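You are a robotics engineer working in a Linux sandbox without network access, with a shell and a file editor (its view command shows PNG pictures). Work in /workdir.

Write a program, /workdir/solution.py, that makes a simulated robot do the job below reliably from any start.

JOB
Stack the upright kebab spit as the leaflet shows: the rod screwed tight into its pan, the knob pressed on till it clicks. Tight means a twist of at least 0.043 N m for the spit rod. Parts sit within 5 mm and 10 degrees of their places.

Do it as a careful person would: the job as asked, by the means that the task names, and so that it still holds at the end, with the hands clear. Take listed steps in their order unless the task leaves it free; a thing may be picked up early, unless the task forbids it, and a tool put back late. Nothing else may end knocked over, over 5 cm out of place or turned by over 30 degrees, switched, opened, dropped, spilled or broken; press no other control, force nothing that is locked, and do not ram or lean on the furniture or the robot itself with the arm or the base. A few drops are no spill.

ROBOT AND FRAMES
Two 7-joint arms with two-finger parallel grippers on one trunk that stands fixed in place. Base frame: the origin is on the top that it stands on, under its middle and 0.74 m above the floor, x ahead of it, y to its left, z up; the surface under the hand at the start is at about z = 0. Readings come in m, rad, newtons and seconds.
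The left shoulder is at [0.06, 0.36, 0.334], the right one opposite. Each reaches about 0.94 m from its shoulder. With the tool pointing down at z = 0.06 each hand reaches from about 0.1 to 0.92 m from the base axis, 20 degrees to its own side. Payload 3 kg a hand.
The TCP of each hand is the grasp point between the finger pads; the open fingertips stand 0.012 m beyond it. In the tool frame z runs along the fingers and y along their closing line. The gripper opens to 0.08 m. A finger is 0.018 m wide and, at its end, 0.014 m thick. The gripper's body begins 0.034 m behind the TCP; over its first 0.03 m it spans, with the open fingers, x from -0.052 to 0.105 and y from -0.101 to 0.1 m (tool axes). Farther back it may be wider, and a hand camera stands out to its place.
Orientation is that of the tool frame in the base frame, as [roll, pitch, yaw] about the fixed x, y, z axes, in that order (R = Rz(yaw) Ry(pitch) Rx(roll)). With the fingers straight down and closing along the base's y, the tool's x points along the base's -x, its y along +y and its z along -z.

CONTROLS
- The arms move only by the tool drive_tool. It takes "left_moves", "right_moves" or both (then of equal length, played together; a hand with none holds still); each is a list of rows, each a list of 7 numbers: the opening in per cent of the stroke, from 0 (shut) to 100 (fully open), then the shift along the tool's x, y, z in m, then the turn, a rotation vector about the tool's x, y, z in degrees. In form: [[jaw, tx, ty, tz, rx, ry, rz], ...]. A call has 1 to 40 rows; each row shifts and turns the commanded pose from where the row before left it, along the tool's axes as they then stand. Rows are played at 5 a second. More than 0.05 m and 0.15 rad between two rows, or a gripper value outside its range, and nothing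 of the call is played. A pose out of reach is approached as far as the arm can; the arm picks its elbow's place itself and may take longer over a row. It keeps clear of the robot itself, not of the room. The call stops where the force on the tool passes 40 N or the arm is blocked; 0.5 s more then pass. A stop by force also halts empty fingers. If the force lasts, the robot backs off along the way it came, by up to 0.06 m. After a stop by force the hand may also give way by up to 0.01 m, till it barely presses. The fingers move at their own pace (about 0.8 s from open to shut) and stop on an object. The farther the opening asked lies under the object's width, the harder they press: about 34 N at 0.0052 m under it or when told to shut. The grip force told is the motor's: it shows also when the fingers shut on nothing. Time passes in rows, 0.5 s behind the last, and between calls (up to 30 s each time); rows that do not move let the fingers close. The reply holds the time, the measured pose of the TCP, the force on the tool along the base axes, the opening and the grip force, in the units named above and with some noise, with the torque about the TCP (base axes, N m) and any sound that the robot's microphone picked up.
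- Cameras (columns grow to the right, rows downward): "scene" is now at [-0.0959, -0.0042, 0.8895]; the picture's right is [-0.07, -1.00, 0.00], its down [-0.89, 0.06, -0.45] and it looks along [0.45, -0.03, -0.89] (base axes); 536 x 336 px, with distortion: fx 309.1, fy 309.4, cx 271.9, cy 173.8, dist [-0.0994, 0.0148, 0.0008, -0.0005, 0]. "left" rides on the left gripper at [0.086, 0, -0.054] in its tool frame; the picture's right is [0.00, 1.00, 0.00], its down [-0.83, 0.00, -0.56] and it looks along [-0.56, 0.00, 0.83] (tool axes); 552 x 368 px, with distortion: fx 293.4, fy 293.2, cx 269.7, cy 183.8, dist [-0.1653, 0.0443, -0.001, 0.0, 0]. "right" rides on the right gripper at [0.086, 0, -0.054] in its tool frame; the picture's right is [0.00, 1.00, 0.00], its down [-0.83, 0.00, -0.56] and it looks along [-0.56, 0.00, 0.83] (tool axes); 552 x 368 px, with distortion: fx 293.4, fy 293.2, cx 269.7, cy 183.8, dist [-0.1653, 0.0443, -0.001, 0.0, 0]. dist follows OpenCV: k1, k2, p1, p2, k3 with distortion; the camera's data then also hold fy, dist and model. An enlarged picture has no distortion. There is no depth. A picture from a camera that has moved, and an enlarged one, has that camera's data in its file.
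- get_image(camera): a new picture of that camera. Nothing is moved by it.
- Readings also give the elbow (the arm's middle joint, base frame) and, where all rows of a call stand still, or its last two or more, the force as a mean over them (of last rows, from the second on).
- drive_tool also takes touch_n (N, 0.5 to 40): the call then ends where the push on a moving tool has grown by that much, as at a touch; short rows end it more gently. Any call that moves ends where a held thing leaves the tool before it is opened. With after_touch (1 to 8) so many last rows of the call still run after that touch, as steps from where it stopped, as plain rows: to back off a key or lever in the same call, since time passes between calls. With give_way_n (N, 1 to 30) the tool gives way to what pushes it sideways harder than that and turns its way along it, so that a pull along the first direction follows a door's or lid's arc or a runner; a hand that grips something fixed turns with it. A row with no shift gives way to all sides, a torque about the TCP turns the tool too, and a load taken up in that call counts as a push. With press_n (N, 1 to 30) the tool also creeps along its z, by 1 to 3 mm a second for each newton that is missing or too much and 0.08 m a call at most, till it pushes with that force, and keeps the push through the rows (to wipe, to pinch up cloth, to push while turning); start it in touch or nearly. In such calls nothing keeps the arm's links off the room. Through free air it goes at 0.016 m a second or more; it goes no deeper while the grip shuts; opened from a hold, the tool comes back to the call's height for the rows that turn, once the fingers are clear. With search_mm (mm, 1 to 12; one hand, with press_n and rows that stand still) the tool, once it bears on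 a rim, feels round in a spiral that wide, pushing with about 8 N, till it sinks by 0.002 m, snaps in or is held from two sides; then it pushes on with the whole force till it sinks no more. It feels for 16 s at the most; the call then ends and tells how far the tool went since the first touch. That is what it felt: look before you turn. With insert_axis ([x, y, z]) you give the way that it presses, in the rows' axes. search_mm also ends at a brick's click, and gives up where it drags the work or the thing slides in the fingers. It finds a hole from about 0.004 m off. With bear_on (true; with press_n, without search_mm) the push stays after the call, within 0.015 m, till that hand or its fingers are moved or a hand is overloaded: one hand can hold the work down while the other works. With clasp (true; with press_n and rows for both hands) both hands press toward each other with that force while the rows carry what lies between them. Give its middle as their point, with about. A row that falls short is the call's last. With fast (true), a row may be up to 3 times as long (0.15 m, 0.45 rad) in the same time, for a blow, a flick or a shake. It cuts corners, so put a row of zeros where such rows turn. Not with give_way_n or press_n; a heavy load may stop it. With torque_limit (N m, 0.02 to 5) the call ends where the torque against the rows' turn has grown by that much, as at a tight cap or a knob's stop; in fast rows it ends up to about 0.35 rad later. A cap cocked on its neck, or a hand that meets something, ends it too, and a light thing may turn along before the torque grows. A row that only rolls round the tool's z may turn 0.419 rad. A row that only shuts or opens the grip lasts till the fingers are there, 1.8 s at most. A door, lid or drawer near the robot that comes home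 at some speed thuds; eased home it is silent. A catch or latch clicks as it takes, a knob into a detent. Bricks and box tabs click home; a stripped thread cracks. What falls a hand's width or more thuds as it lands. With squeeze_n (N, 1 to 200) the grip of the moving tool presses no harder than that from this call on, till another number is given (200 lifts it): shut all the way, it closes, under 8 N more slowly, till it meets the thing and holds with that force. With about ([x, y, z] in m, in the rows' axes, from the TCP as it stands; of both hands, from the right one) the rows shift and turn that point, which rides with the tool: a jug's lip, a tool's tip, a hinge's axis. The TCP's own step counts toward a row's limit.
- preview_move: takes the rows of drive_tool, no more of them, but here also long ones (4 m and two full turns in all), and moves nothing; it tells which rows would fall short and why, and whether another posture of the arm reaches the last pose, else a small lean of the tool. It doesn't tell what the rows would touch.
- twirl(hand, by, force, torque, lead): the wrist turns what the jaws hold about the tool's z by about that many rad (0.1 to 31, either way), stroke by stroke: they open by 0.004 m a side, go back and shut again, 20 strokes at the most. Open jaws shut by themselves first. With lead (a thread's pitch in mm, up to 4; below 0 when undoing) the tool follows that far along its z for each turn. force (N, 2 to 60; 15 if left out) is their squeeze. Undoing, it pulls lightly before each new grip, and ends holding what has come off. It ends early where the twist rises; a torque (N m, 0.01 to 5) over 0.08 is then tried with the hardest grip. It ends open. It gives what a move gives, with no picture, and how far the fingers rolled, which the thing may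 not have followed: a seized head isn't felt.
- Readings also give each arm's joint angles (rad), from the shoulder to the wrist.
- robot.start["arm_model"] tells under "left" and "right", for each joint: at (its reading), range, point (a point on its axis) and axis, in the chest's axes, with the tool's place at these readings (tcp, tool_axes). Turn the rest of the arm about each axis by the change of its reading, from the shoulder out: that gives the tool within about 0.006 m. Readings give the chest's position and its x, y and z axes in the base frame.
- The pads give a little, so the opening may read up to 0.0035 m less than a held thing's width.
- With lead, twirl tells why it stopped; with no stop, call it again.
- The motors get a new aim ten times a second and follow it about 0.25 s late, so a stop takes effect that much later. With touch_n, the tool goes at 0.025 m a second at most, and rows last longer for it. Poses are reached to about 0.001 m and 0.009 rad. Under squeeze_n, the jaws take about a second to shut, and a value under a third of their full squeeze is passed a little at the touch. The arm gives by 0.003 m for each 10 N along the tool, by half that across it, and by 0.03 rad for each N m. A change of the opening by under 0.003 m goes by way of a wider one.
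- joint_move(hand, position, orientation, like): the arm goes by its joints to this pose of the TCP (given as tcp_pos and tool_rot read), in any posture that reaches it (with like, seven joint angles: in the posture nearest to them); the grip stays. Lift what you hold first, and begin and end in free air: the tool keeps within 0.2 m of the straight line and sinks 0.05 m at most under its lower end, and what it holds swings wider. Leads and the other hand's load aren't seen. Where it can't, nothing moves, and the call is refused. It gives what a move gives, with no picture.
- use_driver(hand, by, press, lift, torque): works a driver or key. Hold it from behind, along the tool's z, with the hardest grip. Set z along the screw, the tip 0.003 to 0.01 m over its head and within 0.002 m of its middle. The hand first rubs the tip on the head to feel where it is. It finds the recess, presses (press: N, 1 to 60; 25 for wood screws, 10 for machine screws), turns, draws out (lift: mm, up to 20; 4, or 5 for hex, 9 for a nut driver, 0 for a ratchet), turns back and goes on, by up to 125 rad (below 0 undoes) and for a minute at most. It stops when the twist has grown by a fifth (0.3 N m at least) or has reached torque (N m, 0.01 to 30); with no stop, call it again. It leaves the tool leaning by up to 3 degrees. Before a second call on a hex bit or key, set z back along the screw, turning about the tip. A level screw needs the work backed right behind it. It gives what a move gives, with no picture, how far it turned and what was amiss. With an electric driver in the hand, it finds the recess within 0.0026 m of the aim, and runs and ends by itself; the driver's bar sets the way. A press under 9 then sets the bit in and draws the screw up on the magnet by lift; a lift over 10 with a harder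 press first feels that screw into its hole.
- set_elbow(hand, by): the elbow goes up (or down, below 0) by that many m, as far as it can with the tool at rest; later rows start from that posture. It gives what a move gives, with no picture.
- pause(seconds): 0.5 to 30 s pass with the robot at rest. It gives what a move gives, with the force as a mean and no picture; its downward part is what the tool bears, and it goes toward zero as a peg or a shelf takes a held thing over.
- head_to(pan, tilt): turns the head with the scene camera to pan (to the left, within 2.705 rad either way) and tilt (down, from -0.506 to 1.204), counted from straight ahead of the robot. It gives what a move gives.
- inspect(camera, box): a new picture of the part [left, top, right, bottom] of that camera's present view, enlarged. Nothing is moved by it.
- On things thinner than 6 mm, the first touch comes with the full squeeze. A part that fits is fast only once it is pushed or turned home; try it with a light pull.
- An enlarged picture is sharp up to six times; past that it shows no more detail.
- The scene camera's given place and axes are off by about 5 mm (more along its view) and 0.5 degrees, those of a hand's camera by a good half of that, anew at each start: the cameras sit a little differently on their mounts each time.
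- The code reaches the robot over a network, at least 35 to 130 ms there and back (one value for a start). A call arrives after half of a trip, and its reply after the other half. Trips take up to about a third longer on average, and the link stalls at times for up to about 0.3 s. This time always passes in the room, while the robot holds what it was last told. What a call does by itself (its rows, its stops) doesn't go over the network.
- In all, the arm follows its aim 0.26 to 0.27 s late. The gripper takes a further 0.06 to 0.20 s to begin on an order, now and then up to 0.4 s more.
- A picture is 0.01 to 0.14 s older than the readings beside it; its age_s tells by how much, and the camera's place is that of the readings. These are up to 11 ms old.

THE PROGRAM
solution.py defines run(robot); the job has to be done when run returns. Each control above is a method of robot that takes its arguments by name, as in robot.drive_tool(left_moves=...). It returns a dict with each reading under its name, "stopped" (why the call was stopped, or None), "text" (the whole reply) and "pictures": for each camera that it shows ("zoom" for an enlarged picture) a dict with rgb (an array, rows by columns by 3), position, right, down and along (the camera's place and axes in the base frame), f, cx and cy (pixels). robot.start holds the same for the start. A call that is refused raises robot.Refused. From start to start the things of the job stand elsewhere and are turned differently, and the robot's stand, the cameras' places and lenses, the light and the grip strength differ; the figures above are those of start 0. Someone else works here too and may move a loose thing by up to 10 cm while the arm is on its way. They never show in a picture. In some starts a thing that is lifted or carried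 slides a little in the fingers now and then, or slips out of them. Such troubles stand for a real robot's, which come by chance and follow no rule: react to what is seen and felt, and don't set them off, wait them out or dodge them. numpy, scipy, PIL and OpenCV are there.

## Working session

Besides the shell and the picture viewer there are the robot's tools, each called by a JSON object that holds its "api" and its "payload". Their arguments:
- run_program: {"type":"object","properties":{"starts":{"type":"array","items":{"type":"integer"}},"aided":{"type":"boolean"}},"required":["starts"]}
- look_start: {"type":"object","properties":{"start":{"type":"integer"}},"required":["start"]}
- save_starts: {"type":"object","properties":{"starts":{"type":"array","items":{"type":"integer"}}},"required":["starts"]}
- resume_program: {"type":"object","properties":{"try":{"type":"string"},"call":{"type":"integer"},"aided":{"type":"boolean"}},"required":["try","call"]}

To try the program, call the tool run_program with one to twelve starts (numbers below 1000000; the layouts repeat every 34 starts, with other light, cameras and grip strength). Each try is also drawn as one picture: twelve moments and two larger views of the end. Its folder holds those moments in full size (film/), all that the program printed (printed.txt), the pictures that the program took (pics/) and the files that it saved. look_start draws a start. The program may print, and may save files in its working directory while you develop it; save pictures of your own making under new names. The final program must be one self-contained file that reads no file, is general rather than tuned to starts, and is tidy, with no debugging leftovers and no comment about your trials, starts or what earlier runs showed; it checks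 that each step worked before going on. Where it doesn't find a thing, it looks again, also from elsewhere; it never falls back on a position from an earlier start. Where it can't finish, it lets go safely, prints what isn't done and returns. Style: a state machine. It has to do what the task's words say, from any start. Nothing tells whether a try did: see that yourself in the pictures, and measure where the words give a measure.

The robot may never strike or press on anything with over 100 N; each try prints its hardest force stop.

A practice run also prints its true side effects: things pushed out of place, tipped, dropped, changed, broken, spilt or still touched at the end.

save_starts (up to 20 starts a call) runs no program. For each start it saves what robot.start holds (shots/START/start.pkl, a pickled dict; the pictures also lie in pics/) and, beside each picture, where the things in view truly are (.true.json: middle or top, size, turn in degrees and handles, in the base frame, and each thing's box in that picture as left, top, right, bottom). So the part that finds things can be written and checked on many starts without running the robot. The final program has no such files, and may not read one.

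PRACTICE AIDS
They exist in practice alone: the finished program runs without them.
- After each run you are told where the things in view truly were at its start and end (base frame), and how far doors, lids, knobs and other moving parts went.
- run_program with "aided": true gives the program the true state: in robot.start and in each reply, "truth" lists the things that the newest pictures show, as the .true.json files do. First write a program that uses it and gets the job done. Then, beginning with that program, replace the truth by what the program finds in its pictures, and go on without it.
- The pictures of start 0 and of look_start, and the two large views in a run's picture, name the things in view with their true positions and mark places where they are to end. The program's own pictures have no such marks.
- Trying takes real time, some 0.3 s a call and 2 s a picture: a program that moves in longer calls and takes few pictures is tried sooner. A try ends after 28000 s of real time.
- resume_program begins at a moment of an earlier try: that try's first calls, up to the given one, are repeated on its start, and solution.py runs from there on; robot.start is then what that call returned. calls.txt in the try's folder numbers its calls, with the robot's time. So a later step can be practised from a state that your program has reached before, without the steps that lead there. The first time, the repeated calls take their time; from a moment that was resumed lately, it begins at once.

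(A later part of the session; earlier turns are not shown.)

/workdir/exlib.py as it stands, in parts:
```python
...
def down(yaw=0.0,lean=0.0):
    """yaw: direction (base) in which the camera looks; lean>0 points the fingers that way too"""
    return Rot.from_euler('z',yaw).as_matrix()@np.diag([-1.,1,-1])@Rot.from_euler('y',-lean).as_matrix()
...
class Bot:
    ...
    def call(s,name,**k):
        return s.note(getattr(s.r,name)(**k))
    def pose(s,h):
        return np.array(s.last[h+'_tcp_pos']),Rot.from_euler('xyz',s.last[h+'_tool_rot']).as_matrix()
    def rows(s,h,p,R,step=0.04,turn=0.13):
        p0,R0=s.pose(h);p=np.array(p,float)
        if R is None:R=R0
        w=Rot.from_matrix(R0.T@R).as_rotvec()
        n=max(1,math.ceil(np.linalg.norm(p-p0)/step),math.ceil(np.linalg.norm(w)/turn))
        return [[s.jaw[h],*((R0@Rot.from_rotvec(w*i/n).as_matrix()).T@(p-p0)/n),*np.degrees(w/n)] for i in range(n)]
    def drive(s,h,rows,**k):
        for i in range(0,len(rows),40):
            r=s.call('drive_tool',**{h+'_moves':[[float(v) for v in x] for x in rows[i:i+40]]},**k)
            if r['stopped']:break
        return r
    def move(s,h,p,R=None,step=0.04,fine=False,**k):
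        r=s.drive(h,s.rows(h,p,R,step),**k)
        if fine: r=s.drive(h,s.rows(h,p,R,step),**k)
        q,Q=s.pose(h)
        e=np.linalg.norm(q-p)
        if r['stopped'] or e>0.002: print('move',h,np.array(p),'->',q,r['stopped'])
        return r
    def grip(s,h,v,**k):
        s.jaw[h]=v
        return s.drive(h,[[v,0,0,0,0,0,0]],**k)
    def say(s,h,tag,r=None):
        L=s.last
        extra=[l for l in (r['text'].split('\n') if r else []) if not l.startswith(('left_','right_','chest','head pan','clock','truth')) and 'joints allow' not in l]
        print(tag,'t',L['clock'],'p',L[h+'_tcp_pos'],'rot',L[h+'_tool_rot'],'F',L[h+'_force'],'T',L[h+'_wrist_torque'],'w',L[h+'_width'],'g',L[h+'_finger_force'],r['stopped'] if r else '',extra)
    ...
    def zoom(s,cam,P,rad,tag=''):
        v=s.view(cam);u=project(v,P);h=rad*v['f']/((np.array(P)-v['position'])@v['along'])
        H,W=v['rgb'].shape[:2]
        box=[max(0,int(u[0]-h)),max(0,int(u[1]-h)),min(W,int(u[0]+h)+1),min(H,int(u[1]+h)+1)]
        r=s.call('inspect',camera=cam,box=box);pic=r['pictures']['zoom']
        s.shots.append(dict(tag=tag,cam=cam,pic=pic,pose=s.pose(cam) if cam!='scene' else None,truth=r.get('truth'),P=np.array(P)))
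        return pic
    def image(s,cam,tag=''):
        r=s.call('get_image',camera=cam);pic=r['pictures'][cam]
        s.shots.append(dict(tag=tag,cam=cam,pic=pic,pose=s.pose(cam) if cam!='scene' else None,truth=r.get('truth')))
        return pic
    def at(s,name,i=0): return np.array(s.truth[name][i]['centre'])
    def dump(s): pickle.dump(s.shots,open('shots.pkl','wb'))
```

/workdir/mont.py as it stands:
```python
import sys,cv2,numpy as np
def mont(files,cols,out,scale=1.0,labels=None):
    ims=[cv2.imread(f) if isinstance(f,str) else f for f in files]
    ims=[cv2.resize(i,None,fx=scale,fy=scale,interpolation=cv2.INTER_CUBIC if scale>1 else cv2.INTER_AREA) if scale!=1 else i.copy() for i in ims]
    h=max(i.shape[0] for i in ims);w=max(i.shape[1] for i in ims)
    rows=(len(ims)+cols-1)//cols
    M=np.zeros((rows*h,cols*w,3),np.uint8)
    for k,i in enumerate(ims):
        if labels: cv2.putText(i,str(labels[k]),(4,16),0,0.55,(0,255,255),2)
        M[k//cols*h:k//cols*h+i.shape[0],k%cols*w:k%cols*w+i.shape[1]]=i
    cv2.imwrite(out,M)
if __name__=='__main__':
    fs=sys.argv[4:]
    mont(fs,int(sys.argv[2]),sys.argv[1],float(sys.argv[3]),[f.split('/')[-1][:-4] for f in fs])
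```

View /workdir/tmp/a.png

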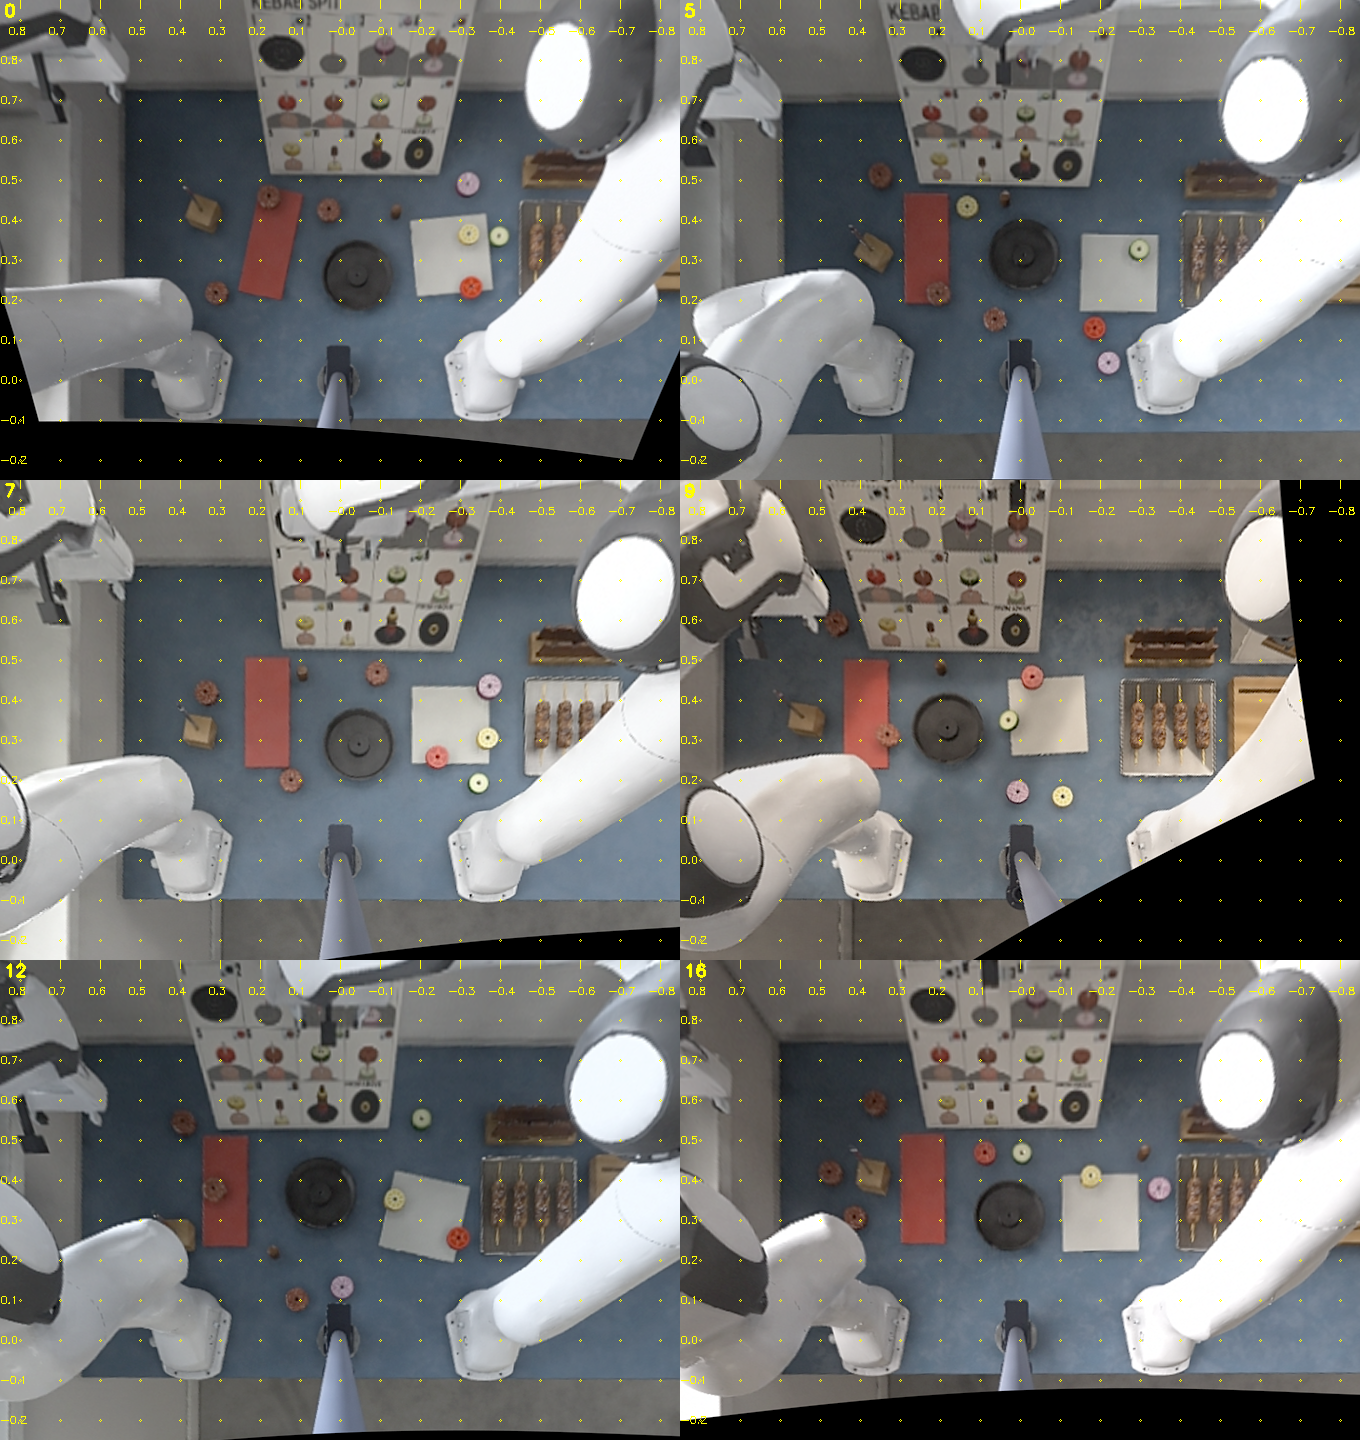

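```bash
cd /workdir; cat >> exlib.py <<'E'
    def preview(s,h,poses):
        p0,R0=s.pose(h);rows=[]
        for p,R in poses:
            p=np.array(p,float)
            rows.append([float(v) for v in [s.jaw[h],*(R0.T@(p-p0)),*np.degrees(Rot.from_matrix(R0.T@R).as_rotvec())]]);p0,R0=p,R
        r=s.r.preview_move(**{h+'_moves':rows})
        return r
E
cat > ex2.py <<'E'
def run(robot):
    b=Bot(robot)
    b.move('right',[0.45,-0.45,0.36],down(0))
    r=b.preview('left',[([0.3,0.33,0.3],down(0))]);print(r)
    for h,p,yaws in [('left',[0.25,0.39],[0,1.2,-1.5]),('left',[0.3,0.42],[0,1.2,-1.5]),('left',[0.03,-0.22],[-1.5,-2.5]),('right',[0.03,-0.22],[0,1.5,3.0]),('right',[0.25,0.39],[1.3]),('right',[0.31,0.43],[1.3]),('left',[0.2,-0.34],[-1.3]),('left',[0.1,-0.14],[-1.3,-2.5]),('right',[0.1,0.1],[1.3,2.5]),('right',[0.13,-0.01],[1.3,2.5])]:
        for y in yaws:
            r=b.preview(h,[([0.4,p[1],0.3],down(y)),([*p,0.3],down(y)),([*p,0.12],down(y)),([*p,0.013],down(y))])
            print(h,p,y,r['text'])
E
cat exlib.py ex2.py > solution.py
```

```text
(no output)
```

{"api": "run_program", "payload": {"starts": [0]}}

```text
start 0: the program ran to its end; ended at 5 s after 22 calls; force stops 0; side effects: none; picture: runs/006_start0/film.png
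truly, at the start (base frame, m): spit drip pan middle [0.264, -0.046, 0.01], turned 101.0 degrees; onion slice middle [0.494, -0.321, 0.007], turned -35.0 degrees; kefta patty middle [0.222, 0.302, 0.009], turned 115.0 degrees; tomato slice middle [0.236, -0.327, 0.014], turned -103.0 degrees; kefta patty middle [0.456, 0.171, 0.017], turned -129.0 degrees; zucchini slice middle [0.365, -0.398, 0.007], turned 1.0 degrees; kefta patty middle [0.428, 0.024, 0.009], turned 38.0 degrees; lemon slice middle [0.367, -0.321, 0.014], turned -180.0 degrees; spit rod middle [0.411, 0.33, 0.075], turned -111.0 degrees; spit knob middle [0.423, -0.142, 0.015], turned -31.0 degrees; leaflet middle [0.619, -0.04, 0.133], turned -90.0 degrees; rod holder middle [0.411, 0.33, 0.02], turned -111.0 degrees; meat board middle [0.35, 0.169, 0.004], turned -102.0 degrees
truly, at the end (base frame, m): spit drip pan middle [0.264, -0.046, 0.01], turned 101.0 degrees; onion slice middle [0.494, -0.321, 0.007], turned -35.0 degrees; kefta patty middle [0.222, 0.302, 0.009], turned 115.0 degrees; tomato slice middle [0.236, -0.327, 0.014], turned -103.0 degrees; kefta patty middle [0.456, 0.171, 0.017], turned -129.0 degrees; zucchini slice middle [0.365, -0.398, 0.007], turned 1.0 degrees; kefta patty middle [0.428, 0.024, 0.009], turned 38.0 degrees; lemon slice middle [0.367, -0.321, 0.014], turned -180.0 degrees; spit rod middle [0.411, 0.33, 0.075], turned -111.0 degrees; spit knob middle [0.423, -0.142, 0.015], turned -31.0 degrees; rod holder middle [0.411, 0.33, 0.02], turned -111.0 degrees; skewer rest middle [0.505, -0.57, 0.031], turned -90.0 degrees; lamb kebab middle [0.335, -0.489, 0.017], turned -2.0 degrees; skewer rest middle [0.545, -0.57, 0.031], turned -90.0 degrees;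 lamb kebab middle [0.335, -0.542, 0.017], turned -1.0 degrees; slotted block middle [0.525, -0.57, 0.009], turned -90.0 degrees
another posture of the arm reaches the last pose)
left [0.3, 0.42] 1.2 left hand would fall short: row 3, 4 (row 3: the arm would meet the robot's body; short by 0.094 m and 0.0 rad; another posture of the arm reaches the last pose)
left [0.3, 0.42] -1.5 left hand would fall short: row 3, 4 (row 3: the arm would meet the robot's body; short by 0.09 m and 0.0 rad; another posture of the arm reaches the last pose)
left [0.03, -0.22] -1.5 left hand would fall short: row 2, 3, 4 (row 2: the arm would meet the other arm; short by 0.179 m and 0.0 rad; no clear posture reaches the last pose from here; it does with the tool turned by [-0.262, -0.017, 0.0] rad about the base axes)
left [0.03, -0.22] -2.5 left hand would fall short: row 2, 3, 4 (row 2: the arm would meet the other arm; short by 0.131 m and 0.0 rad; no clear posture reaches the last pose from here)
right [0.03, -0.22] 0 right hand would fall short: row 2, 3, 4 (row 2: the arm would meet the robot's body; short by 0.147 m and 0.0 rad; no clear posture reaches the last pose from here)
right [0.03, -0.22] 1.5 right hand would fall short: row 2, 3, 4 (row 2: the arm would meet the robot's body; short by 0.142 m and 0.0 rad; no clear posture reaches the last pose from here)
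right [0.03, -0.22] 3.0 right hand would fall short: row 2, 3, 4 (row 2: joint 2, 4 at its end (1 is at the shoulder); short by 0.123 m and 0.0 rad; no clear posture reaches the last pose from here)
right [0.25, 0.39] 1.3 right hand would fall short: row 1, 2, 3, 4 (row 1: the arm would meet the other arm; short by 0.154 m and 0.227 rad; another posture of the arm reaches the last pose)
right [0.31, 0.43] 1.3 right hand would fall short: row 1, 2, 3, 4 (row 1: the arm would meet the other arm; short by 0.194 m and 0.279 rad; no clear posture reaches the last pose from here)
left [0.2, -0.34] -1.3 left hand would fall short: row 1, 2, 3, 4 (row 1: the arm would meet the other arm; short by 0.064 m and 0.122 rad; no clear posture reaches the last pose from here)
left [0.1, -0.14] -1.3 every row is in reach
left [0.1, -0.14] -2.5 every row is in reach
right [0.1, 0.1] 1.3 every row is in reach
right [0.1, 0.1] 2.5 every row is in reach
right [0.13, -0.01] 1.3 right hand would fall short: row 4 (row 4: the arm would meet the robot's body; short by 0.038 m and 0.0 rad; no clear posture reaches the last pose from here; it does with the tool turned by [-0.122, 0.227, 0.0] rad about the base axes)
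right [0.13, -0.01] 2.5 every row is in reach
```

```bash
cd /workdir; head -c 1800 runs/006_start0/printed.txt; echo; python3 - <<'E'
import pickle,numpy as np,json
from scipy.spatial.transform import Rotation as Rot
np.set_printoptions(precision=4,suppress=True,linewidth=150)
d=pickle.load(open('shots/0/start.pkl','rb'))
for h in ['left','right']:
    m=d['arm_model'][h];at=np.array(m['at']);P=np.array(m['point']);A=np.array(m['axis']);tcp=np.array(m['tcp']);T=np.array(m['tool_axes']).T
    for i in range(6,-1,-1):
        R=Rot.from_rotvec(-at[i]*A[i]/np.linalg.norm(A[i])).as_matrix()
        P[i+1:]=(P[i+1:]-P[i])@R.T+P[i];A[i+1:]=A[i+1:]@R.T;tcp=R@(tcp-P[i])+P[i];T=R@T
    print(h);print(np.c_[P,A]);print(tcp,T)
for i in range(20):
    d=pickle.load(open(f'shots/{i}/start.pkl','rb'));print(i,d['left_tcp_pos'],d['right_tcp_pos'],d['chest position'],d['head pan, tilt'],d['right_joint angles'])
E
```

```text
{'stopped': None, 'text': 'every row is in reach', 'every row is in reach': '', 'pictures': {}}
left [0.25, 0.39] 0 left hand would fall short: row 3, 4 (row 3: the arm would meet the robot's body; short by 0.18 m and 0.0 rad; no clear posture reaches the last pose from here; it does with the tool turned by [-0.192, 0.192, 0.0] rad about the base axes)
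left [0.25, 0.39] 1.2 left hand would fall short: row 3, 4 (row 3: the arm would meet the robot's body; short by 0.178 m and 0.0 rad; another posture of the arm reaches the last pose)
left [0.25, 0.39] -1.5 left hand would fall short: row 2, 3, 4 (row 2: the arm would meet the robot's body; short by 0.003 m and 0.0 rad; no clear posture reaches the last pose from here; it does with the tool turned by [-0.017, 0.262, 0.0] rad about the base axes)
left [0.3, 0.42] 0 left hand would fall short: row 3, 4 (row 3: the arm would meet the robot's body; short by 0.096 m and 0.0 rad; another posture of the arm reaches the last pose)
left [0.3, 0.42] 1.2 left hand would fall short: row 3, 4 (row 3: the arm would meet the robot's body; short by 0.094 m and 0.0 rad; another posture of the arm reaches the last pose)
left [0.3, 0.42] -1.5 left hand would fall short: row 3, 4 (row 3: the arm would meet the robot's body; short by 0.09 m and 0.0 rad; another posture of the arm reaches the last pose)
left [0.03, -0.22] -1.5 left hand would fall short: row 2, 3, 4 (row 2: the arm would meet the other arm; short by 0.179 m and 0.0 rad; no clear posture reaches the last pose from here; it does with the tool turned by [-0.262, -0.017, 0.0] rad about the base axes)
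left [0.03, -0.22] -2.5 left hand would fall short: row 2, 3, 4 (row 2: the arm would meet the other arm; short by 0.131 m and 0.0 rad; no clear posture reaches the last pose from her
left
[[ 0.06    0.36    0.      0.      0.     -1.    ]
 [ 0.06    0.36    0.     -0.      1.      0.    ]
 [ 0.06    0.36    0.316  -0.      0.     -1.    ]
 [ 0.1426  0.36    0.3161 -0.      1.      0.    ]
 [ 0.0602  0.36    0.7001 -0.0001  0.0001 -1.    ]
 [ 0.0602  0.36    0.7001 -0.      1.      0.    ]
 [-0.0278  0.36    0.8071 -0.0001  0.     -1.    ]]
[-0.0278  0.36    0.9071] [[ 1.     -0.      0.0001]
 [ 0.      1.     -0.    ]
 [-0.0001  0.      1.    ]]
right
[[ 0.06   -0.36    0.      0.      0.      1.    ]
 [ 0.06   -0.36    0.     -0.      1.      0.    ]
 [ 0.06   -0.36    0.316   0.0001 -0.      1.    ]
 [ 0.1425 -0.36    0.316  -0.      1.      0.    ]
 [ 0.06   -0.3599  0.7     0.      0.0001  1.    ]
 [ 0.06   -0.3599  0.7    -0.0001  1.     -0.0001]
 [-0.028  -0.36    0.807   0.      0.      1.    ]]
[-0.028 -0.36   0.907] [[ 1.     -0.0001  0.    ]
 [ 0.0001  1.      0.    ]
 [-0.     -0.      1.    ]]
0 [0.4602, 0.4273, 0.2945] [0.6554, -0.0477, 0.3092] [-0.0003, 0.0001, 0.334] [-0.066, 1.107] [0.401, 0.401, 0.098, 1.578, -0.042, 1.164, 0.508]
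1 [0.3751, 0.4154, 0.2635] [0.6076, -0.0358, 0.28] [-0.0, 0.0001, 0.334] [0.044, 1.131] [0.464, 0.312, 0.077, 1.789, -0.028, 1.042, 0.552]
2 [0.4207, 0.5235, 0.2649] [0.4812, 0.0623, 0.2412] [0.0, 0.0, 0.3341] [0.168, 1.152] [0.709, 0.243, 0.082, 1.997, -0.024, 0.904, 0.803]
3 [0.3836, 0.464, 0.2377] [0.623, -0.0138, 0.3311] [-0.0001, 0.0001, 0.3339] [0.185, 1.07] [0.494, 0.349, 0.066, 1.599, -0.024, 1.194, 0.565]
4 [0.3622, 0.4507, 0.2743] [0.5552, 0.0716, 0.3372] [-0.0001, 0.0002, 0.3341] [-0.033, 1.14] [0.656, 0.332, 0.07, 1.609, -0.024, 1.201, 0.731]
5 [0.3494, 0.4375, 0.3397] [0.5384, 0.0243, 0.2552] [0.0, 0.0002, 0.3339] [-0.007, 1.14] [0.597, 0.272, 0.086, 1.913, -0.028, 0.956, 0.695]
6 [0.4401, 0.5353, 0.3471] [0.5436, 0.0421, 0.3084] [0.0001, 0.0001, 0.3341] [0.084, 1.154] [1.068, 0.284, -0.414, 1.782, 0.127, 1.101, 0.611]
7 [0.4098, 0.4144, 0.3048] [0.5327, -0.0017, 0.2493] [0.0001, -0.0, 0.334] [0.14, 1.157] [0.562, 0.223, 0.091, 2.002, -0.024, 0.918, 0.665]
8 [0.3623, 0.4807, 0.3048] [0.5543, 0.0772, 0.2804] [0.0, -0.0001, 0.3341] [-0.019, 1.117] [0.651, 0.384, 0.084, 1.679, -0.037, 1.079, 0.747]
9 [0.3756, 0.4139, 0.2849] [0.6036, 0.0155, 0.2878] [0.0, -0.0002, 0.3339] [0.525, 1.112] [0.529, 0.38, 0.087, 1.669, -0.037, 1.096, 0.627]
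10 [0.3843, 0.3715, 0.2827] [0.5719, 0.0373, 0.3309] [0.0001, 0.0001, 0.3341] [-0.005, 1.161] [0.59, 0.307, 0.079, 1.662, -0.026, 1.175, 0.675]
11 [0.4078, 0.5686, 0.3056] [0.5417, 0.0475, 0.2595] [-0.0, -0.0001, 0.3341] [0.051, 1.143] [-0.154, 0.518, 0.983, 1.817, -0.489, 1.072, 1.012]
12 [0.3697, 0.4847, 0.2515] [0.5232, 0.017, 0.2751] [0.0002, 0.0001, 0.334] [0.04, 1.147] [0.604, 0.202, 0.082, 1.958, -0.019, 0.981, 0.696]
13 [0.4987, 0.4171, 0.2981] [0.5568, -0.0581, 0.3187] [0.0002, -0.0001, 0.3339] [-0.127, 1.119] [0.449, 0.112, 0.101, 1.963, -0.012, 1.066, 0.555]
14 [0.4114, 0.3788, 0.2461] [0.6094, -0.0382, 0.3167] [-0.0002, 0.0001, 0.3342] [-0.07, 1.147] [0.447, 0.281, 0.093, 1.737, -0.028, 1.124, 0.548]
15 [0.4066, 0.5346, 0.2928] [0.5847, 0.0207, 0.2596] [-0.0003, -0.0001, 0.3341] [0.093, 1.141] [0.548, 0.368, 0.089, 1.759, -0.038, 1.014, 0.651]
16 [0.3582, 0.5378, 0.3012] [0.5745, 0.0364, 0.3186] [-0.0001, 0.0002, 0.334] [0.038, 1.016] [0.586, 0.319, 0.079, 1.674, -0.028, 1.148, 0.674]
17 [0.4512, 0.4107, 0.3471] [0.6363, -0.0533, 0.3243] [-0.0001, -0.0, 0.3339] [-0.108, 1.133] [0.433, 0.326, 0.065, 1.649, -0.023, 1.166, 0.503]
18 [0.3703, 0.4485, 0.2585] [0.5804, 0.1078, 0.327] [-0.0, -0.0001, 0.3341] [-0.11, 1.122] [0.723, 0.489, 0.014, 1.398, -0.007, 1.257, 0.735]
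19 [0.3485, 0.438, 0.2958] [0.656, -0.0184, 0.2657] [0.0001, 0.0, 0.3341] [-0.03, 1.08] [0.494, 0.482, 0.033, 1.566, -0.017, 1.094, 0.529]
```

```bash
cd /workdir; cat > ex3.py <<'E'
def run(robot):
    b=Bot(robot)
    rod=b.at('spit rod');pan=b.at('spit drip pan')
    b.move('right',[0.45,-0.33,0.36],down(0))
    h0=b.last['head pan, tilt']
    for pan_,tilt in [(0,0),(1.3,0),(1.4,0.8),(2.6,0.2),(-1.3,0.2),(-2.6,0.2),(0.9,-0.5)]:
        r=b.call('head_to',pan=pan_,tilt=tilt)
        b.cams['scene']=b.image('scene')
    b.call('head_to',pan=0,tilt=1.1);b.cams['scene']=b.image('scene')
    L='left'
    b.move(L,[rod[0],rod[1],0.20],down(0));b.say(L,'over rod')
    for i in range(3):
        r=b.call('pause',seconds=0.5);b.say(L,'pause',r)
    b.grip(L,35)
    b.move(L,[rod[0],rod[1],0.118],down(0),fine=True);b.say(L,'at rod')
    r=b.grip(L,0,squeeze_n=20);b.say(L,'shut',r)
    b.zoom(L,[rod[0],rod[1],0.12],0.03,'held')
    r=b.move(L,[rod[0],rod[1],0.22],down(0),step=0.02);b.say(L,'lift',r)
    r=b.call('pause',seconds=1);b.say(L,'pause',r)
    b.move(L,[pan[0],pan[1],0.22],down(-0.8))
    b.move(L,[pan[0],pan[1],0.15],down(-0.8),fine=True)
    b.zoom('scene',[pan[0],pan[1],0.04],0.03,'thread')
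    b.zoom(L,[pan[0],pan[1],0.03],0.02,'thread')
    r=b.move(L,[pan[0],pan[1],0.11],down(-0.8),step=0.004,touch_n=3);b.say(L,'touch',r)
    b.zoom(L,[pan[0],pan[1],0.03],0.02,'thread')
    print(b.truth['spit rod'],b.truth['spit drip pan'])
    b.dump()
E
cat exlib.py ex3.py > solution.py
```

```text
(no output)
```

{"api": "run_program", "payload": {"starts": [0], "aided": true}}

```text
start 0: the program ran to its end; ended at 43 s after 35 calls; force stops 0; side effects: sp rod is still touched; picture: runs/007_start0/film.png
truly, at the start (base frame, m): spit drip pan middle [0.264, -0.046, 0.01], turned 101.0 degrees; onion slice middle [0.494, -0.321, 0.007], turned -35.0 degrees; kefta patty middle [0.222, 0.302, 0.009], turned 115.0 degrees; tomato slice middle [0.236, -0.327, 0.014], turned -103.0 degrees; kefta patty middle [0.456, 0.171, 0.017], turned -129.0 degrees; zucchini slice middle [0.365, -0.398, 0.007], turned 1.0 degrees; kefta patty middle [0.428, 0.024, 0.009], turned 38.0 degrees; lemon slice middle [0.367, -0.321, 0.014], turned -180.0 degrees; spit rod middle [0.411, 0.33, 0.075], turned -111.0 degrees; spit knob middle [0.423, -0.142, 0.015], turned -31.0 degrees; leaflet middle [0.619, -0.04, 0.133], turned -90.0 degrees; rod holder middle [0.411, 0.33, 0.02], turned -111.0 degrees; meat board middle [0.35, 0.169, 0.004], turned -102.0 degrees
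truly, at the end (base frame, m): spit drip pan middle [0.264, -0.046, 0.01], turned 101.0 degrees; onion slice middle [0.494, -0.321, 0.007], turned -35.0 degrees; kefta patty middle [0.222, 0.302, 0.009], turned 115.0 degrees; tomato slice middle [0.236, -0.327, 0.014], turned -103.0 degrees; kefta patty middle [0.456, 0.171, 0.017], turned -129.0 degrees; zucchini slice middle [0.365, -0.398, 0.007], turned 1.0 degrees; kefta patty middle [0.428, 0.024, 0.009], turned 38.0 degrees; lemon slice middle [0.367, -0.321, 0.014], turned -180.0 degrees; spit rod middle [0.264, -0.046, 0.084], turned -155.0 degrees; spit knob middle [0.423, -0.142, 0.015], turned -31.0 degrees; meat board middle [0.35, 0.169, 0.004], turned -102.0 degrees; vegetable board middle [0.32, -0.282, 0.004], turned -85.0 degrees; leaflet middle [0.619, -0.04, 0.133], turned -90.0 degrees; lamb kebab middle [0.335, -0.489, 0.017], turned -2.0 degrees; skewer rest middle [0.505, -0.57, 0.031], turned -90.0 degrees; rod holder middle [0.411, 0.33, 0.02], turned -111.0 degrees
truly, parts that move: second left window handle turns from 0 (shut) to 90 (open) degrees: 0 at the start, 0 to 0 on the way, 0 at the end
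move right [ 0.45 -0.33  0.36] -> [ 0.4522 -0.3304  0.361 ] None
over rod t 23.9 p [0.4111, 0.3307, 0.1986] rot [3.14, 0.0, -3.14] F [1.2, -0.6, -0.4] T [0.0, 0.01, 0.01] w 0.0801 g 0.2  []
pause t 25.0 p [0.4114, 0.331, 0.1991] rot [3.141, 0.0, -3.142] F [1.0, 1.2, -0.5] T [0.01, 0.02, 0.03] w 0.0801 g 0.1 None []
pause t 26.1 p [0.4114, 0.331, 0.1991] rot [3.141, 0.0, -3.142] F [0.2, -1.1, -0.2] T [0.01, 0.0, 0.01] w 0.0801 g 0.0 None []
pause t 27.1 p [0.4114, 0.331, 0.1991] rot [3.141, 0.0, -3.142] F [-0.2, 0.9, -0.8] T [0.01, 0.03, -0.02] w 0.0801 g 0.1 None []
at rod t 30.7 p [0.4118, 0.3295, 0.118] rot [3.141, 0.0, -3.142] F [-0.2, -0.4, -0.7] T [0.0, -0.01, -0.01] w 0.0281 g 0.0  []
shut t 32.3 p [0.4118, 0.3295, 0.118] rot [3.141, 0.0, -3.142] F [0.0, 0.1, 0.5] T [-0.01, 0.05, 0.03] w 0.0074 g 27.7 None []
lift t 34.2 p [0.4109, 0.3295, 0.2196] rot [3.141, 0.0, -3.142] F [-0.5, -0.3, -0.5] T [-0.02, 0.01, 0.02] w 0.0074 g 27.5 None []
pause t 35.8 p [0.4112, 0.3297, 0.2195] rot [3.141, 0.0, -3.142] F [-0.3, 0.0, -1.5] T [-0.03, 0.0, 0.02] w 0.0074 g 27.0 None []
move left [ 0.264 -0.046  0.22 ] -> [ 0.262  -0.045   0.2206] None
move left [ 0.264 -0.046  0.11 ] -> [ 0.2647 -0.0462  0.1268] stopped in row 8 (left hand): the force on the tool changed by as much as was asked; the commanded pose now lies on the row's line, as far along as the tool got
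touch t 42.9 p [0.2647, -0.0462, 0.1268] rot [-3.14, -0.002, 2.34] F [-0.6, -0.3, 0.4] T [-0.03, 0.0, -0.02] w 0.0074 g 27.8 stopped in row 8 (left hand): the force on the tool changed by as much as was asked; the commanded pose now lies on the row's line, as far along as the tool got ["stopped in row 8 (left hand): the force on the tool changed by as much as was asked; the commanded pose now lies on the row's line, as far along as the tool got"]
[{'name': 'spit rod', 'centre': [0.264, -0.046, 0.084], 'size': [0.008, 0.008, 0.138], 'yaw': -155.0, 'tilt': 0, 'foot_top_z': [0.015, 0.153]}] [{'name': 'spit drip pan', 'centre': [0.264, -0.046, 0.01], 'size': [0.175, 0.175, 0.02], 'yaw': 101.0, 'tilt': 0, 'foot_top_z': [0.0, 0.02]}]
```

```bash
cd /workdir; python3 mont.py tmp/a.png 3 1 $(ls runs/007_start0/pics/*.png | grep -v 000_); tail -3 runs/007_start0/calls.txt
```

```text
33 40.7 s inspect
34 42.9 s drive_tool
35 43.0 s inspect
```

View /workdir/tmp/a.png

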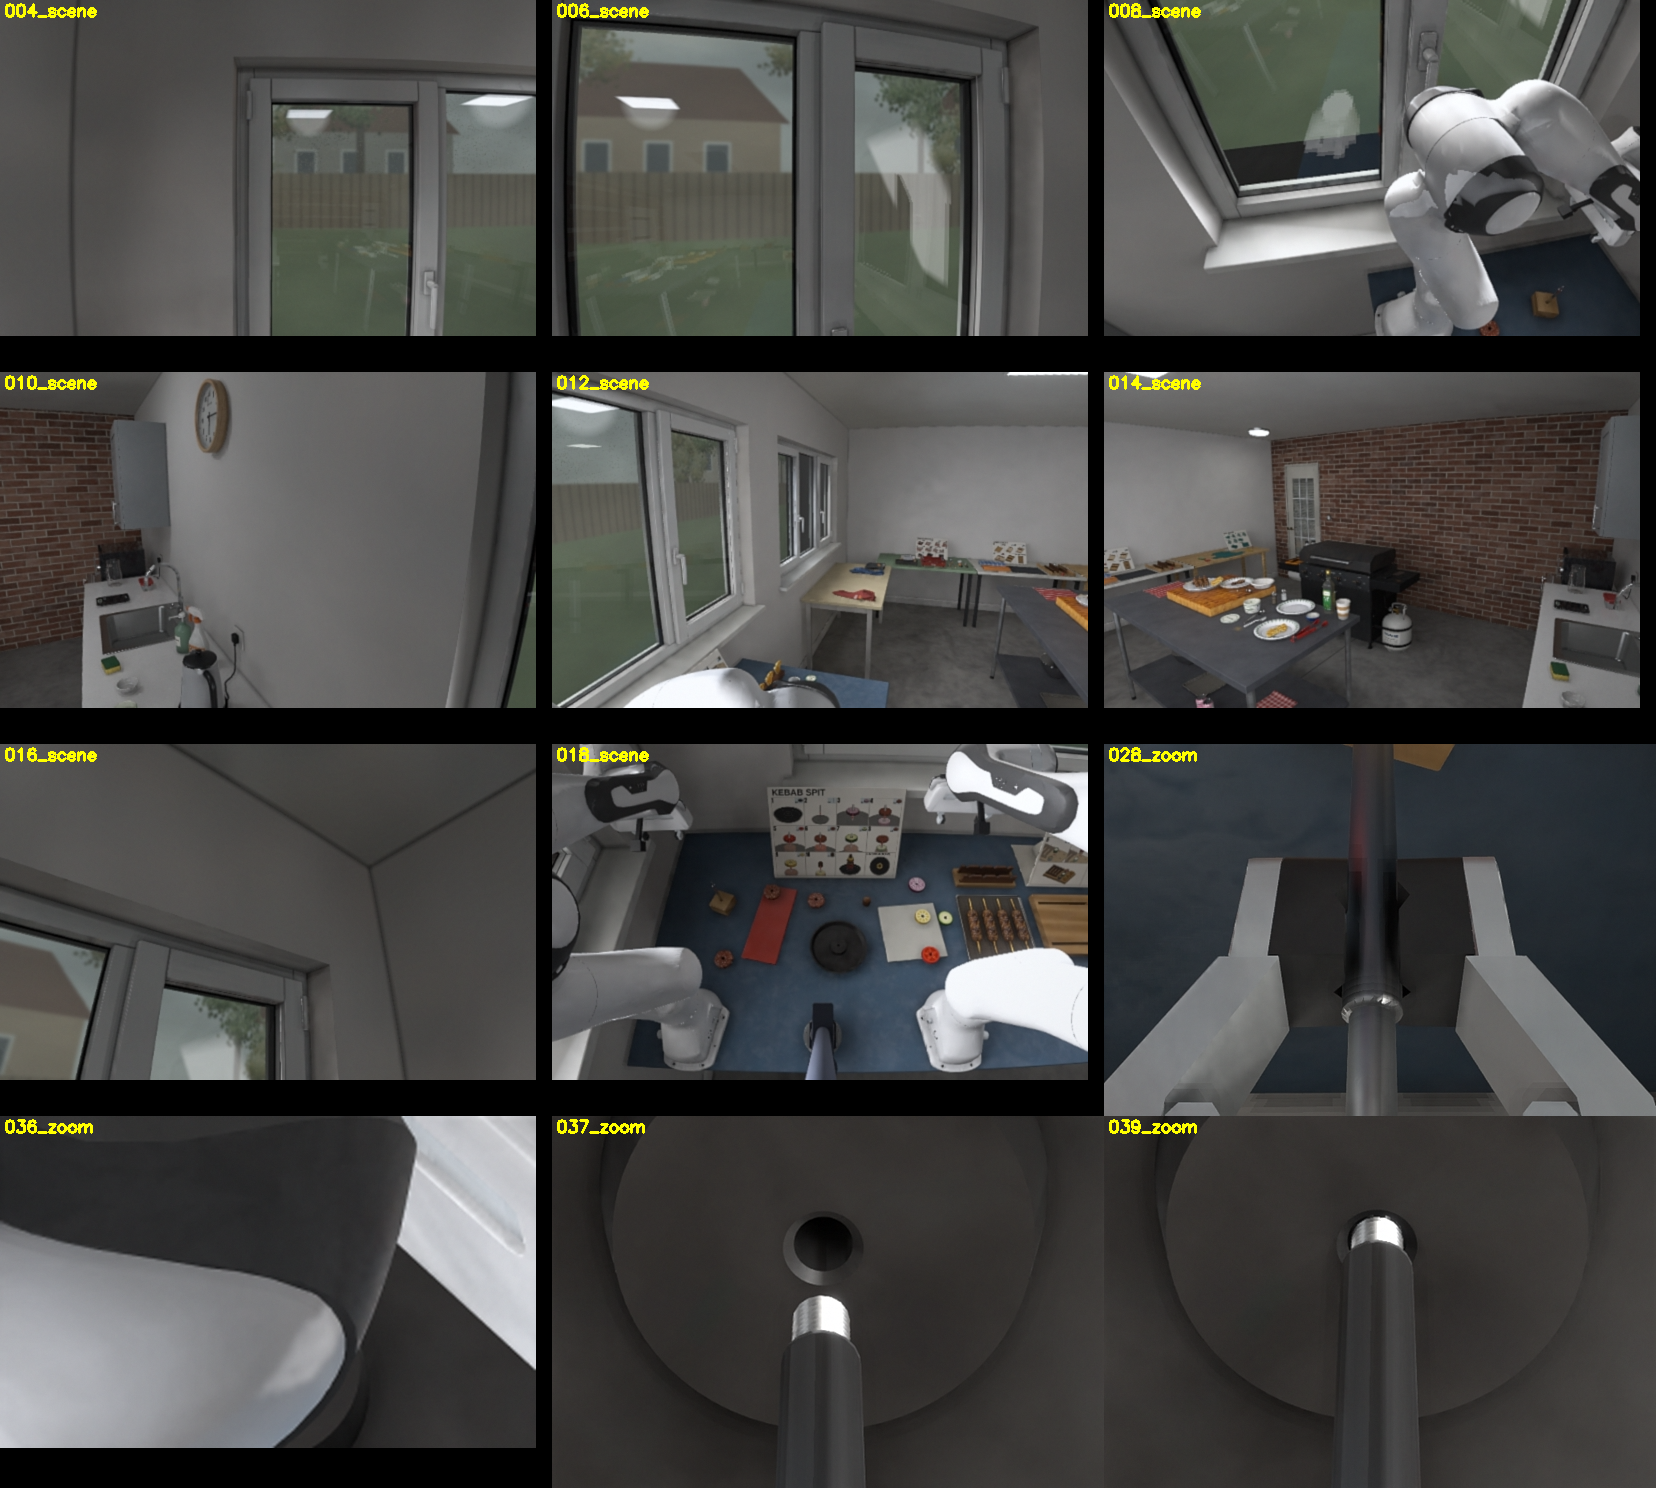

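```bash
cd /workdir; cat > ex4.py <<'E'
def run(robot):
    b=Bot(robot);L='left';b.jaw[L]=0
    b.cams=pickle.load(open('/workdir/shots/0/start.pkl','rb'))['pictures']
    r=b.call('pause',seconds=0.5)
    pan=np.array([0.264,-0.046,0.01])
    for i in range(6):
        r=b.call('twirl',hand=L,by=12.0,force=15,torque=0.07,lead=1.0);b.say(L,'twirl',r)
        b.zoom(L,[pan[0],pan[1],0.03],0.02,'thread')
        print(b.truth['spit rod'],b.truth['spit drip pan'])
        if 'twist' in r['text']: break
    b.dump()
E
cat exlib.py ex4.py > solution.py
```

```text
(no output)
```

{"api": "resume_program", "payload": {"try": "runs/007_start0", "call": 34, "aided": true}}

```text
start 0: the program ran to its end; ended at 194 s after 9 calls; force stops 0; side effects: none; picture: runs/008_start0/film.png
truly, at the start (base frame, m): spit drip pan middle [0.264, -0.046, 0.01], turned 101.0 degrees; onion slice middle [0.494, -0.321, 0.007], turned -35.0 degrees; kefta patty middle [0.222, 0.302, 0.009], turned 115.0 degrees; tomato slice middle [0.236, -0.327, 0.014], turned -103.0 degrees; kefta patty middle [0.456, 0.171, 0.017], turned -129.0 degrees; zucchini slice middle [0.365, -0.398, 0.007], turned 1.0 degrees; kefta patty middle [0.428, 0.024, 0.009], turned 38.0 degrees; lemon slice middle [0.367, -0.321, 0.014], turned -180.0 degrees; spit rod middle [0.411, 0.33, 0.075], turned -111.0 degrees; spit knob middle [0.423, -0.142, 0.015], turned -31.0 degrees; leaflet middle [0.619, -0.04, 0.133], turned -90.0 degrees; rod holder middle [0.411, 0.33, 0.02], turned -111.0 degrees; meat board middle [0.35, 0.169, 0.004], turned -102.0 degrees
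truly, at the end (base frame, m): spit drip pan middle [0.264, -0.045, 0.01], turned 100.0 degrees; onion slice middle [0.494, -0.321, 0.007], turned -35.0 degrees; kefta patty middle [0.222, 0.302, 0.009], turned 115.0 degrees; tomato slice middle [0.236, -0.327, 0.014], turned -103.0 degrees; kefta patty middle [0.456, 0.171, 0.017], turned -129.0 degrees; zucchini slice middle [0.365, -0.398, 0.007], turned 1.0 degrees; kefta patty middle [0.428, 0.024, 0.009], turned 38.0 degrees; lemon slice middle [0.367, -0.321, 0.014], turned -180.0 degrees; spit rod middle [0.264, -0.045, 0.078], turned -156.0 degrees; spit knob middle [0.423, -0.142, 0.015], turned -31.0 degrees; meat board middle [0.35, 0.169, 0.004], turned -102.0 degrees; vegetable board middle [0.32, -0.282, 0.004], turned -85.0 degrees; leaflet middle [0.619, -0.04, 0.133], turned -90.0 degrees; lamb kebab middle [0.335, -0.489, 0.017], turned -2.0 degrees; skewer rest middle [0.505, -0.57, 0.031], turned -90.0 degrees; rod holder middle [0.411, 0.33, 0.02], turned -111.0 degrees
twirl t 83.3 p [0.2644, -0.0453, 0.1249] rot [-3.138, 0.003, -0.258] F [-0.4, 0.1, -0.5] T [-0.01, 0.0, 0.0] w 0.0143 g 0.0 None ['fingers rolled: 12.008', 'strokes: 5']
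[{'name': 'spit rod', 'centre': [0.264, -0.045, 0.082], 'size': [0.008, 0.008, 0.138], 'yaw': -120.0, 'tilt': 0, 'foot_top_z': [0.013, 0.151]}] [{'name': 'spit drip pan', 'centre': [0.264, -0.045, 0.01], 'size': [0.175, 0.175, 0.02], 'yaw': 101.0, 'tilt': 0, 'foot_top_z': [0.0, 0.02]}]
twirl t 131.4 p [0.2643, -0.0453, 0.1221] rot [-3.13, 0.011, 0.289] F [0.2, -0.2, 0.8] T [0.01, 0.01, -0.01] w 0.0143 g 0.0 None ['fingers rolled: 12.008', 'strokes: 6']
[{'name': 'spit rod', 'centre': [0.264, -0.045, 0.08], 'size': [0.008, 0.008, 0.138], 'yaw': -89.0, 'tilt': 0, 'foot_top_z': [0.011, 0.149]}] [{'name': 'spit drip pan', 'centre': [0.264, -0.045, 0.01], 'size': [0.175, 0.175, 0.02], 'yaw': 101.0, 'tilt': 0, 'foot_top_z': [0.0, 0.02]}]
twirl t 178.9 p [0.2646, -0.0446, 0.1209] rot [-3.124, 0.018, 0.836] F [-0.1, 0.5, -0.2] T [0.01, 0.05, -0.03] w 0.0144 g 0.1 None ['fingers rolled: 12.008', 'strokes: 6']
[{'name': 'spit rod', 'centre': [0.264, -0.045, 0.078], 'size': [0.008, 0.008, 0.138], 'yaw': -57.0, 'tilt': 0, 'foot_top_z': [0.009, 0.147]}] [{'name': 'spit drip pan', 'centre': [0.264, -0.045, 0.01], 'size': [0.175, 0.175, 0.02], 'yaw': 101.0, 'tilt': 0, 'foot_top_z': [0.0, 0.02]}]
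twirl t 193.9 p [0.2641, -0.0448, 0.1206] rot [-3.137, 0.021, 0.159] F [-0.1, -0.2, -0.1] T [0.02, -0.02, 0.01] w 0.0143 g 0.0 the twist at the wrist rose to the torque asked for ['fingers rolled: 1.518', 'strokes: 3', 'stopped: the twist at the wrist rose to the torque asked for']
[{'name': 'spit rod', 'centre': [0.264, -0.045, 0.078], 'size': [0.008, 0.008, 0.138], 'yaw': -156.0, 'tilt': 0, 'foot_top_z': [0.009, 0.147]}] [{'name': 'spit drip pan', 'centre': [0.264, -0.045, 0.01], 'size': [0.175, 0.175, 0.02], 'yaw': 100.0, 'tilt': 0, 'foot_top_z': [0.0, 0.02]}]
```

```bash
cd /workdir; cat runs/008_start0/calls.txt | tail -4; cat > ex5.py <<'E'
def run(robot):
    b=Bot(robot);L='left';b.jaw[L]=0
    b.cams=pickle.load(open('/workdir/shots/0/start.pkl','rb'))['pictures']
    r=b.call('pause',seconds=3);b.say(L,'free',r)
    pan=np.array([0.264,-0.046,0.01])
    r=b.grip(L,0,squeeze_n=30)
    r=b.call('pause',seconds=3);b.say(L,'held',r)
    for i in range(10):
        r=b.drive(L,[[0,0,0,0,0,0,0.5 if i<4 else 3]]+[[0,0,0,0,0,0,0]]*10);b.say(L,'turn',r)
        if i%3==0:
            b.zoom(L,[pan[0],pan[1],0.03],0.02,'thread')
            print(b.truth['spit rod'][0]['yaw'],b.truth['spit drip pan'][0]['yaw'])
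E
cat exlib.py ex5.py > solution.py
```

```text
40 178.9 s twirl
41 179.0 s inspect
42 193.9 s twirl
43 194.0 s inspect
```

{"api": "resume_program", "payload": {"try": "runs/008_start0", "call": 42, "aided": true}}

```text
start 0: the program ran to its end; ended at 230 s after 17 calls; force stops 0; side effects: sp rod is still touched; picture: runs/009_start0/film.png
truly, at the start (base frame, m): spit drip pan middle [0.264, -0.046, 0.01], turned 101.0 degrees; onion slice middle [0.494, -0.321, 0.007], turned -35.0 degrees; kefta patty middle [0.222, 0.302, 0.009], turned 115.0 degrees; tomato slice middle [0.236, -0.327, 0.014], turned -103.0 degrees; kefta patty middle [0.456, 0.171, 0.017], turned -129.0 degrees; zucchini slice middle [0.365, -0.398, 0.007], turned 1.0 degrees; kefta patty middle [0.428, 0.024, 0.009], turned 38.0 degrees; lemon slice middle [0.367, -0.321, 0.014], turned -180.0 degrees; spit rod middle [0.411, 0.33, 0.075], turned -111.0 degrees; spit knob middle [0.423, -0.142, 0.015], turned -31.0 degrees; leaflet middle [0.619, -0.04, 0.133], turned -90.0 degrees; rod holder middle [0.411, 0.33, 0.02], turned -111.0 degrees; meat board middle [0.35, 0.169, 0.004], turned -102.0 degrees
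truly, at the end (base frame, m): spit drip pan middle [0.264, -0.045, 0.01], turned 101.0 degrees; onion slice middle [0.494, -0.321, 0.007], turned -35.0 degrees; kefta patty middle [0.222, 0.302, 0.009], turned 115.0 degrees; tomato slice middle [0.236, -0.327, 0.014], turned -103.0 degrees; zucchini slice middle [0.365, -0.398, 0.007], turned 1.0 degrees; kefta patty middle [0.428, 0.024, 0.009], turned 38.0 degrees; lemon slice middle [0.367, -0.321, 0.014], turned -180.0 degrees; spit rod middle [0.264, -0.045, 0.078], turned -156.0 degrees; spit knob middle [0.423, -0.142, 0.015], turned -31.0 degrees; meat board middle [0.35, 0.169, 0.004], turned -102.0 degrees; vegetable board middle [0.32, -0.282, 0.004], turned -85.0 degrees; leaflet middle [0.619, -0.04, 0.133], turned -90.0 degrees; lamb kebab middle [0.335, -0.489, 0.017], turned -2.0 degrees; skewer rest middle [0.505, -0.57, 0.031], turned -90.0 degrees; rod holder middle [0.411, 0.33, 0.02], turned -111.0 degrees; skewer rest middle [0.545, -0.57, 0.031], turned -90.0 degrees
free t 196.8 p [0.2636, -0.0447, 0.1209] rot [-3.137, 0.019, 0.175] F [-0.1, -0.3, -0.2] T [0.02, 0.01, -0.02] w 0.0142 g 0.0 None []
held t 201.6 p [0.2636, -0.0446, 0.1209] rot [-3.137, 0.019, 0.175] F [0.6, -0.7, 1.4] T [-0.02, 0.0, 0.0] w 0.0071 g 29.0 None []
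turn t 204.4 p [0.2636, -0.0446, 0.1209] rot [-3.138, 0.019, 0.166] F [-0.2, 0.0, 0.0] T [0.01, 0.01, 0.04] w 0.0071 g 28.6 None []
-155.0 101.0
turn t 207.3 p [0.2636, -0.0446, 0.1209] rot [-3.138, 0.019, 0.159] F [0.5, -0.1, -0.6] T [0.03, -0.04, 0.03] w 0.0071 g 28.9 None []
turn t 210.1 p [0.2636, -0.0446, 0.1209] rot [-3.137, 0.019, 0.147] F [1.1, 0.8, -0.4] T [-0.03, 0.0, 0.07] w 0.0071 g 28.5 None []
turn t 212.9 p [0.2636, -0.0446, 0.1209] rot [-3.138, 0.02, 0.14] F [0.3, 0.3, -0.1] T [-0.03, 0.02, 0.02] w 0.0071 g 29.1 None []
-156.0 101.0
turn t 215.8 p [0.2635, -0.0446, 0.1209] rot [-3.138, 0.017, 0.087] F [-0.6, 0.1, -0.1] T [0.0, -0.01, 0.05] w 0.0071 g 29.0 None []
turn t 218.6 p [0.2636, -0.0446, 0.1209] rot [-3.14, 0.017, 0.035] F [0.4, -0.4, 0.0] T [-0.01, -0.02, 0.02] w 0.0071 g 28.5 None []
turn t 221.4 p [0.2635, -0.0446, 0.1209] rot [-3.14, 0.018, -0.018] F [-0.4, -0.2, -0.2] T [-0.05, 0.0, 0.03] w 0.0071 g 28.7 None []
-156.0 101.0
turn t 224.3 p [0.2634, -0.0446, 0.1209] rot [-3.14, 0.017, -0.068] F [-0.9, -0.7, 0.0] T [-0.01, -0.02, 0.06] w 0.0077 g 28.6 None []
turn t 227.1 p [0.2635, -0.0445, 0.1209] rot [-3.141, 0.016, -0.122] F [-0.8, -0.9, -0.3] T [0.0, -0.01, -0.01] w 0.0077 g 29.1 None []
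turn t 229.9 p [0.2635, -0.0445, 0.1209] rot [3.141, 0.021, -0.176] F [-0.4, -0.6, 0.1] T [0.02, 0.02, 0.03] w 0.0077 g 29.1 None []
-156.0 101.0
```

```bash
cd /workdir; cat > ex5.py <<'E'
def run(robot):
    b=Bot(robot);L='left';b.jaw[L]=0
    b.cams=pickle.load(open('/workdir/shots/0/start.pkl','rb'))['pictures']
    pan=np.array([0.264,-0.046,0.01])
    def series(n):
        return np.array([b.call('pause',seconds=0.5)['left_wrist_torque'][2] for i in range(n)])
    def yaw():
        b.zoom(L,[pan[0],pan[1],0.03],0.02,'thread')
        print('   yaw',b.truth['spit rod'][0]['yaw'],b.truth['spit drip pan'][0]['yaw'],b.truth['spit rod'][0]['foot_top_z'])
    s=series(20);print('free',s.mean(),s.std())
    r=b.grip(L,0,squeeze_n=200);b.say(L,'shut',r)
    for lim in [0.05,0.07,0.09,0.12,0.16,0.2]:
        r=b.drive(L,[[0,0,0,0,0,0,1]]*15,torque_limit=lim)
        print(lim,b.last['left_tool_rot'],b.last['left_width'],b.last['left_finger_force'],r['left_wrist_torque'],r['stopped'])
        s=series(12);print('   ',s,s.mean())
        yaw()
E
cat exlib.py ex5.py > solution.py
```

```text
(no output)
```

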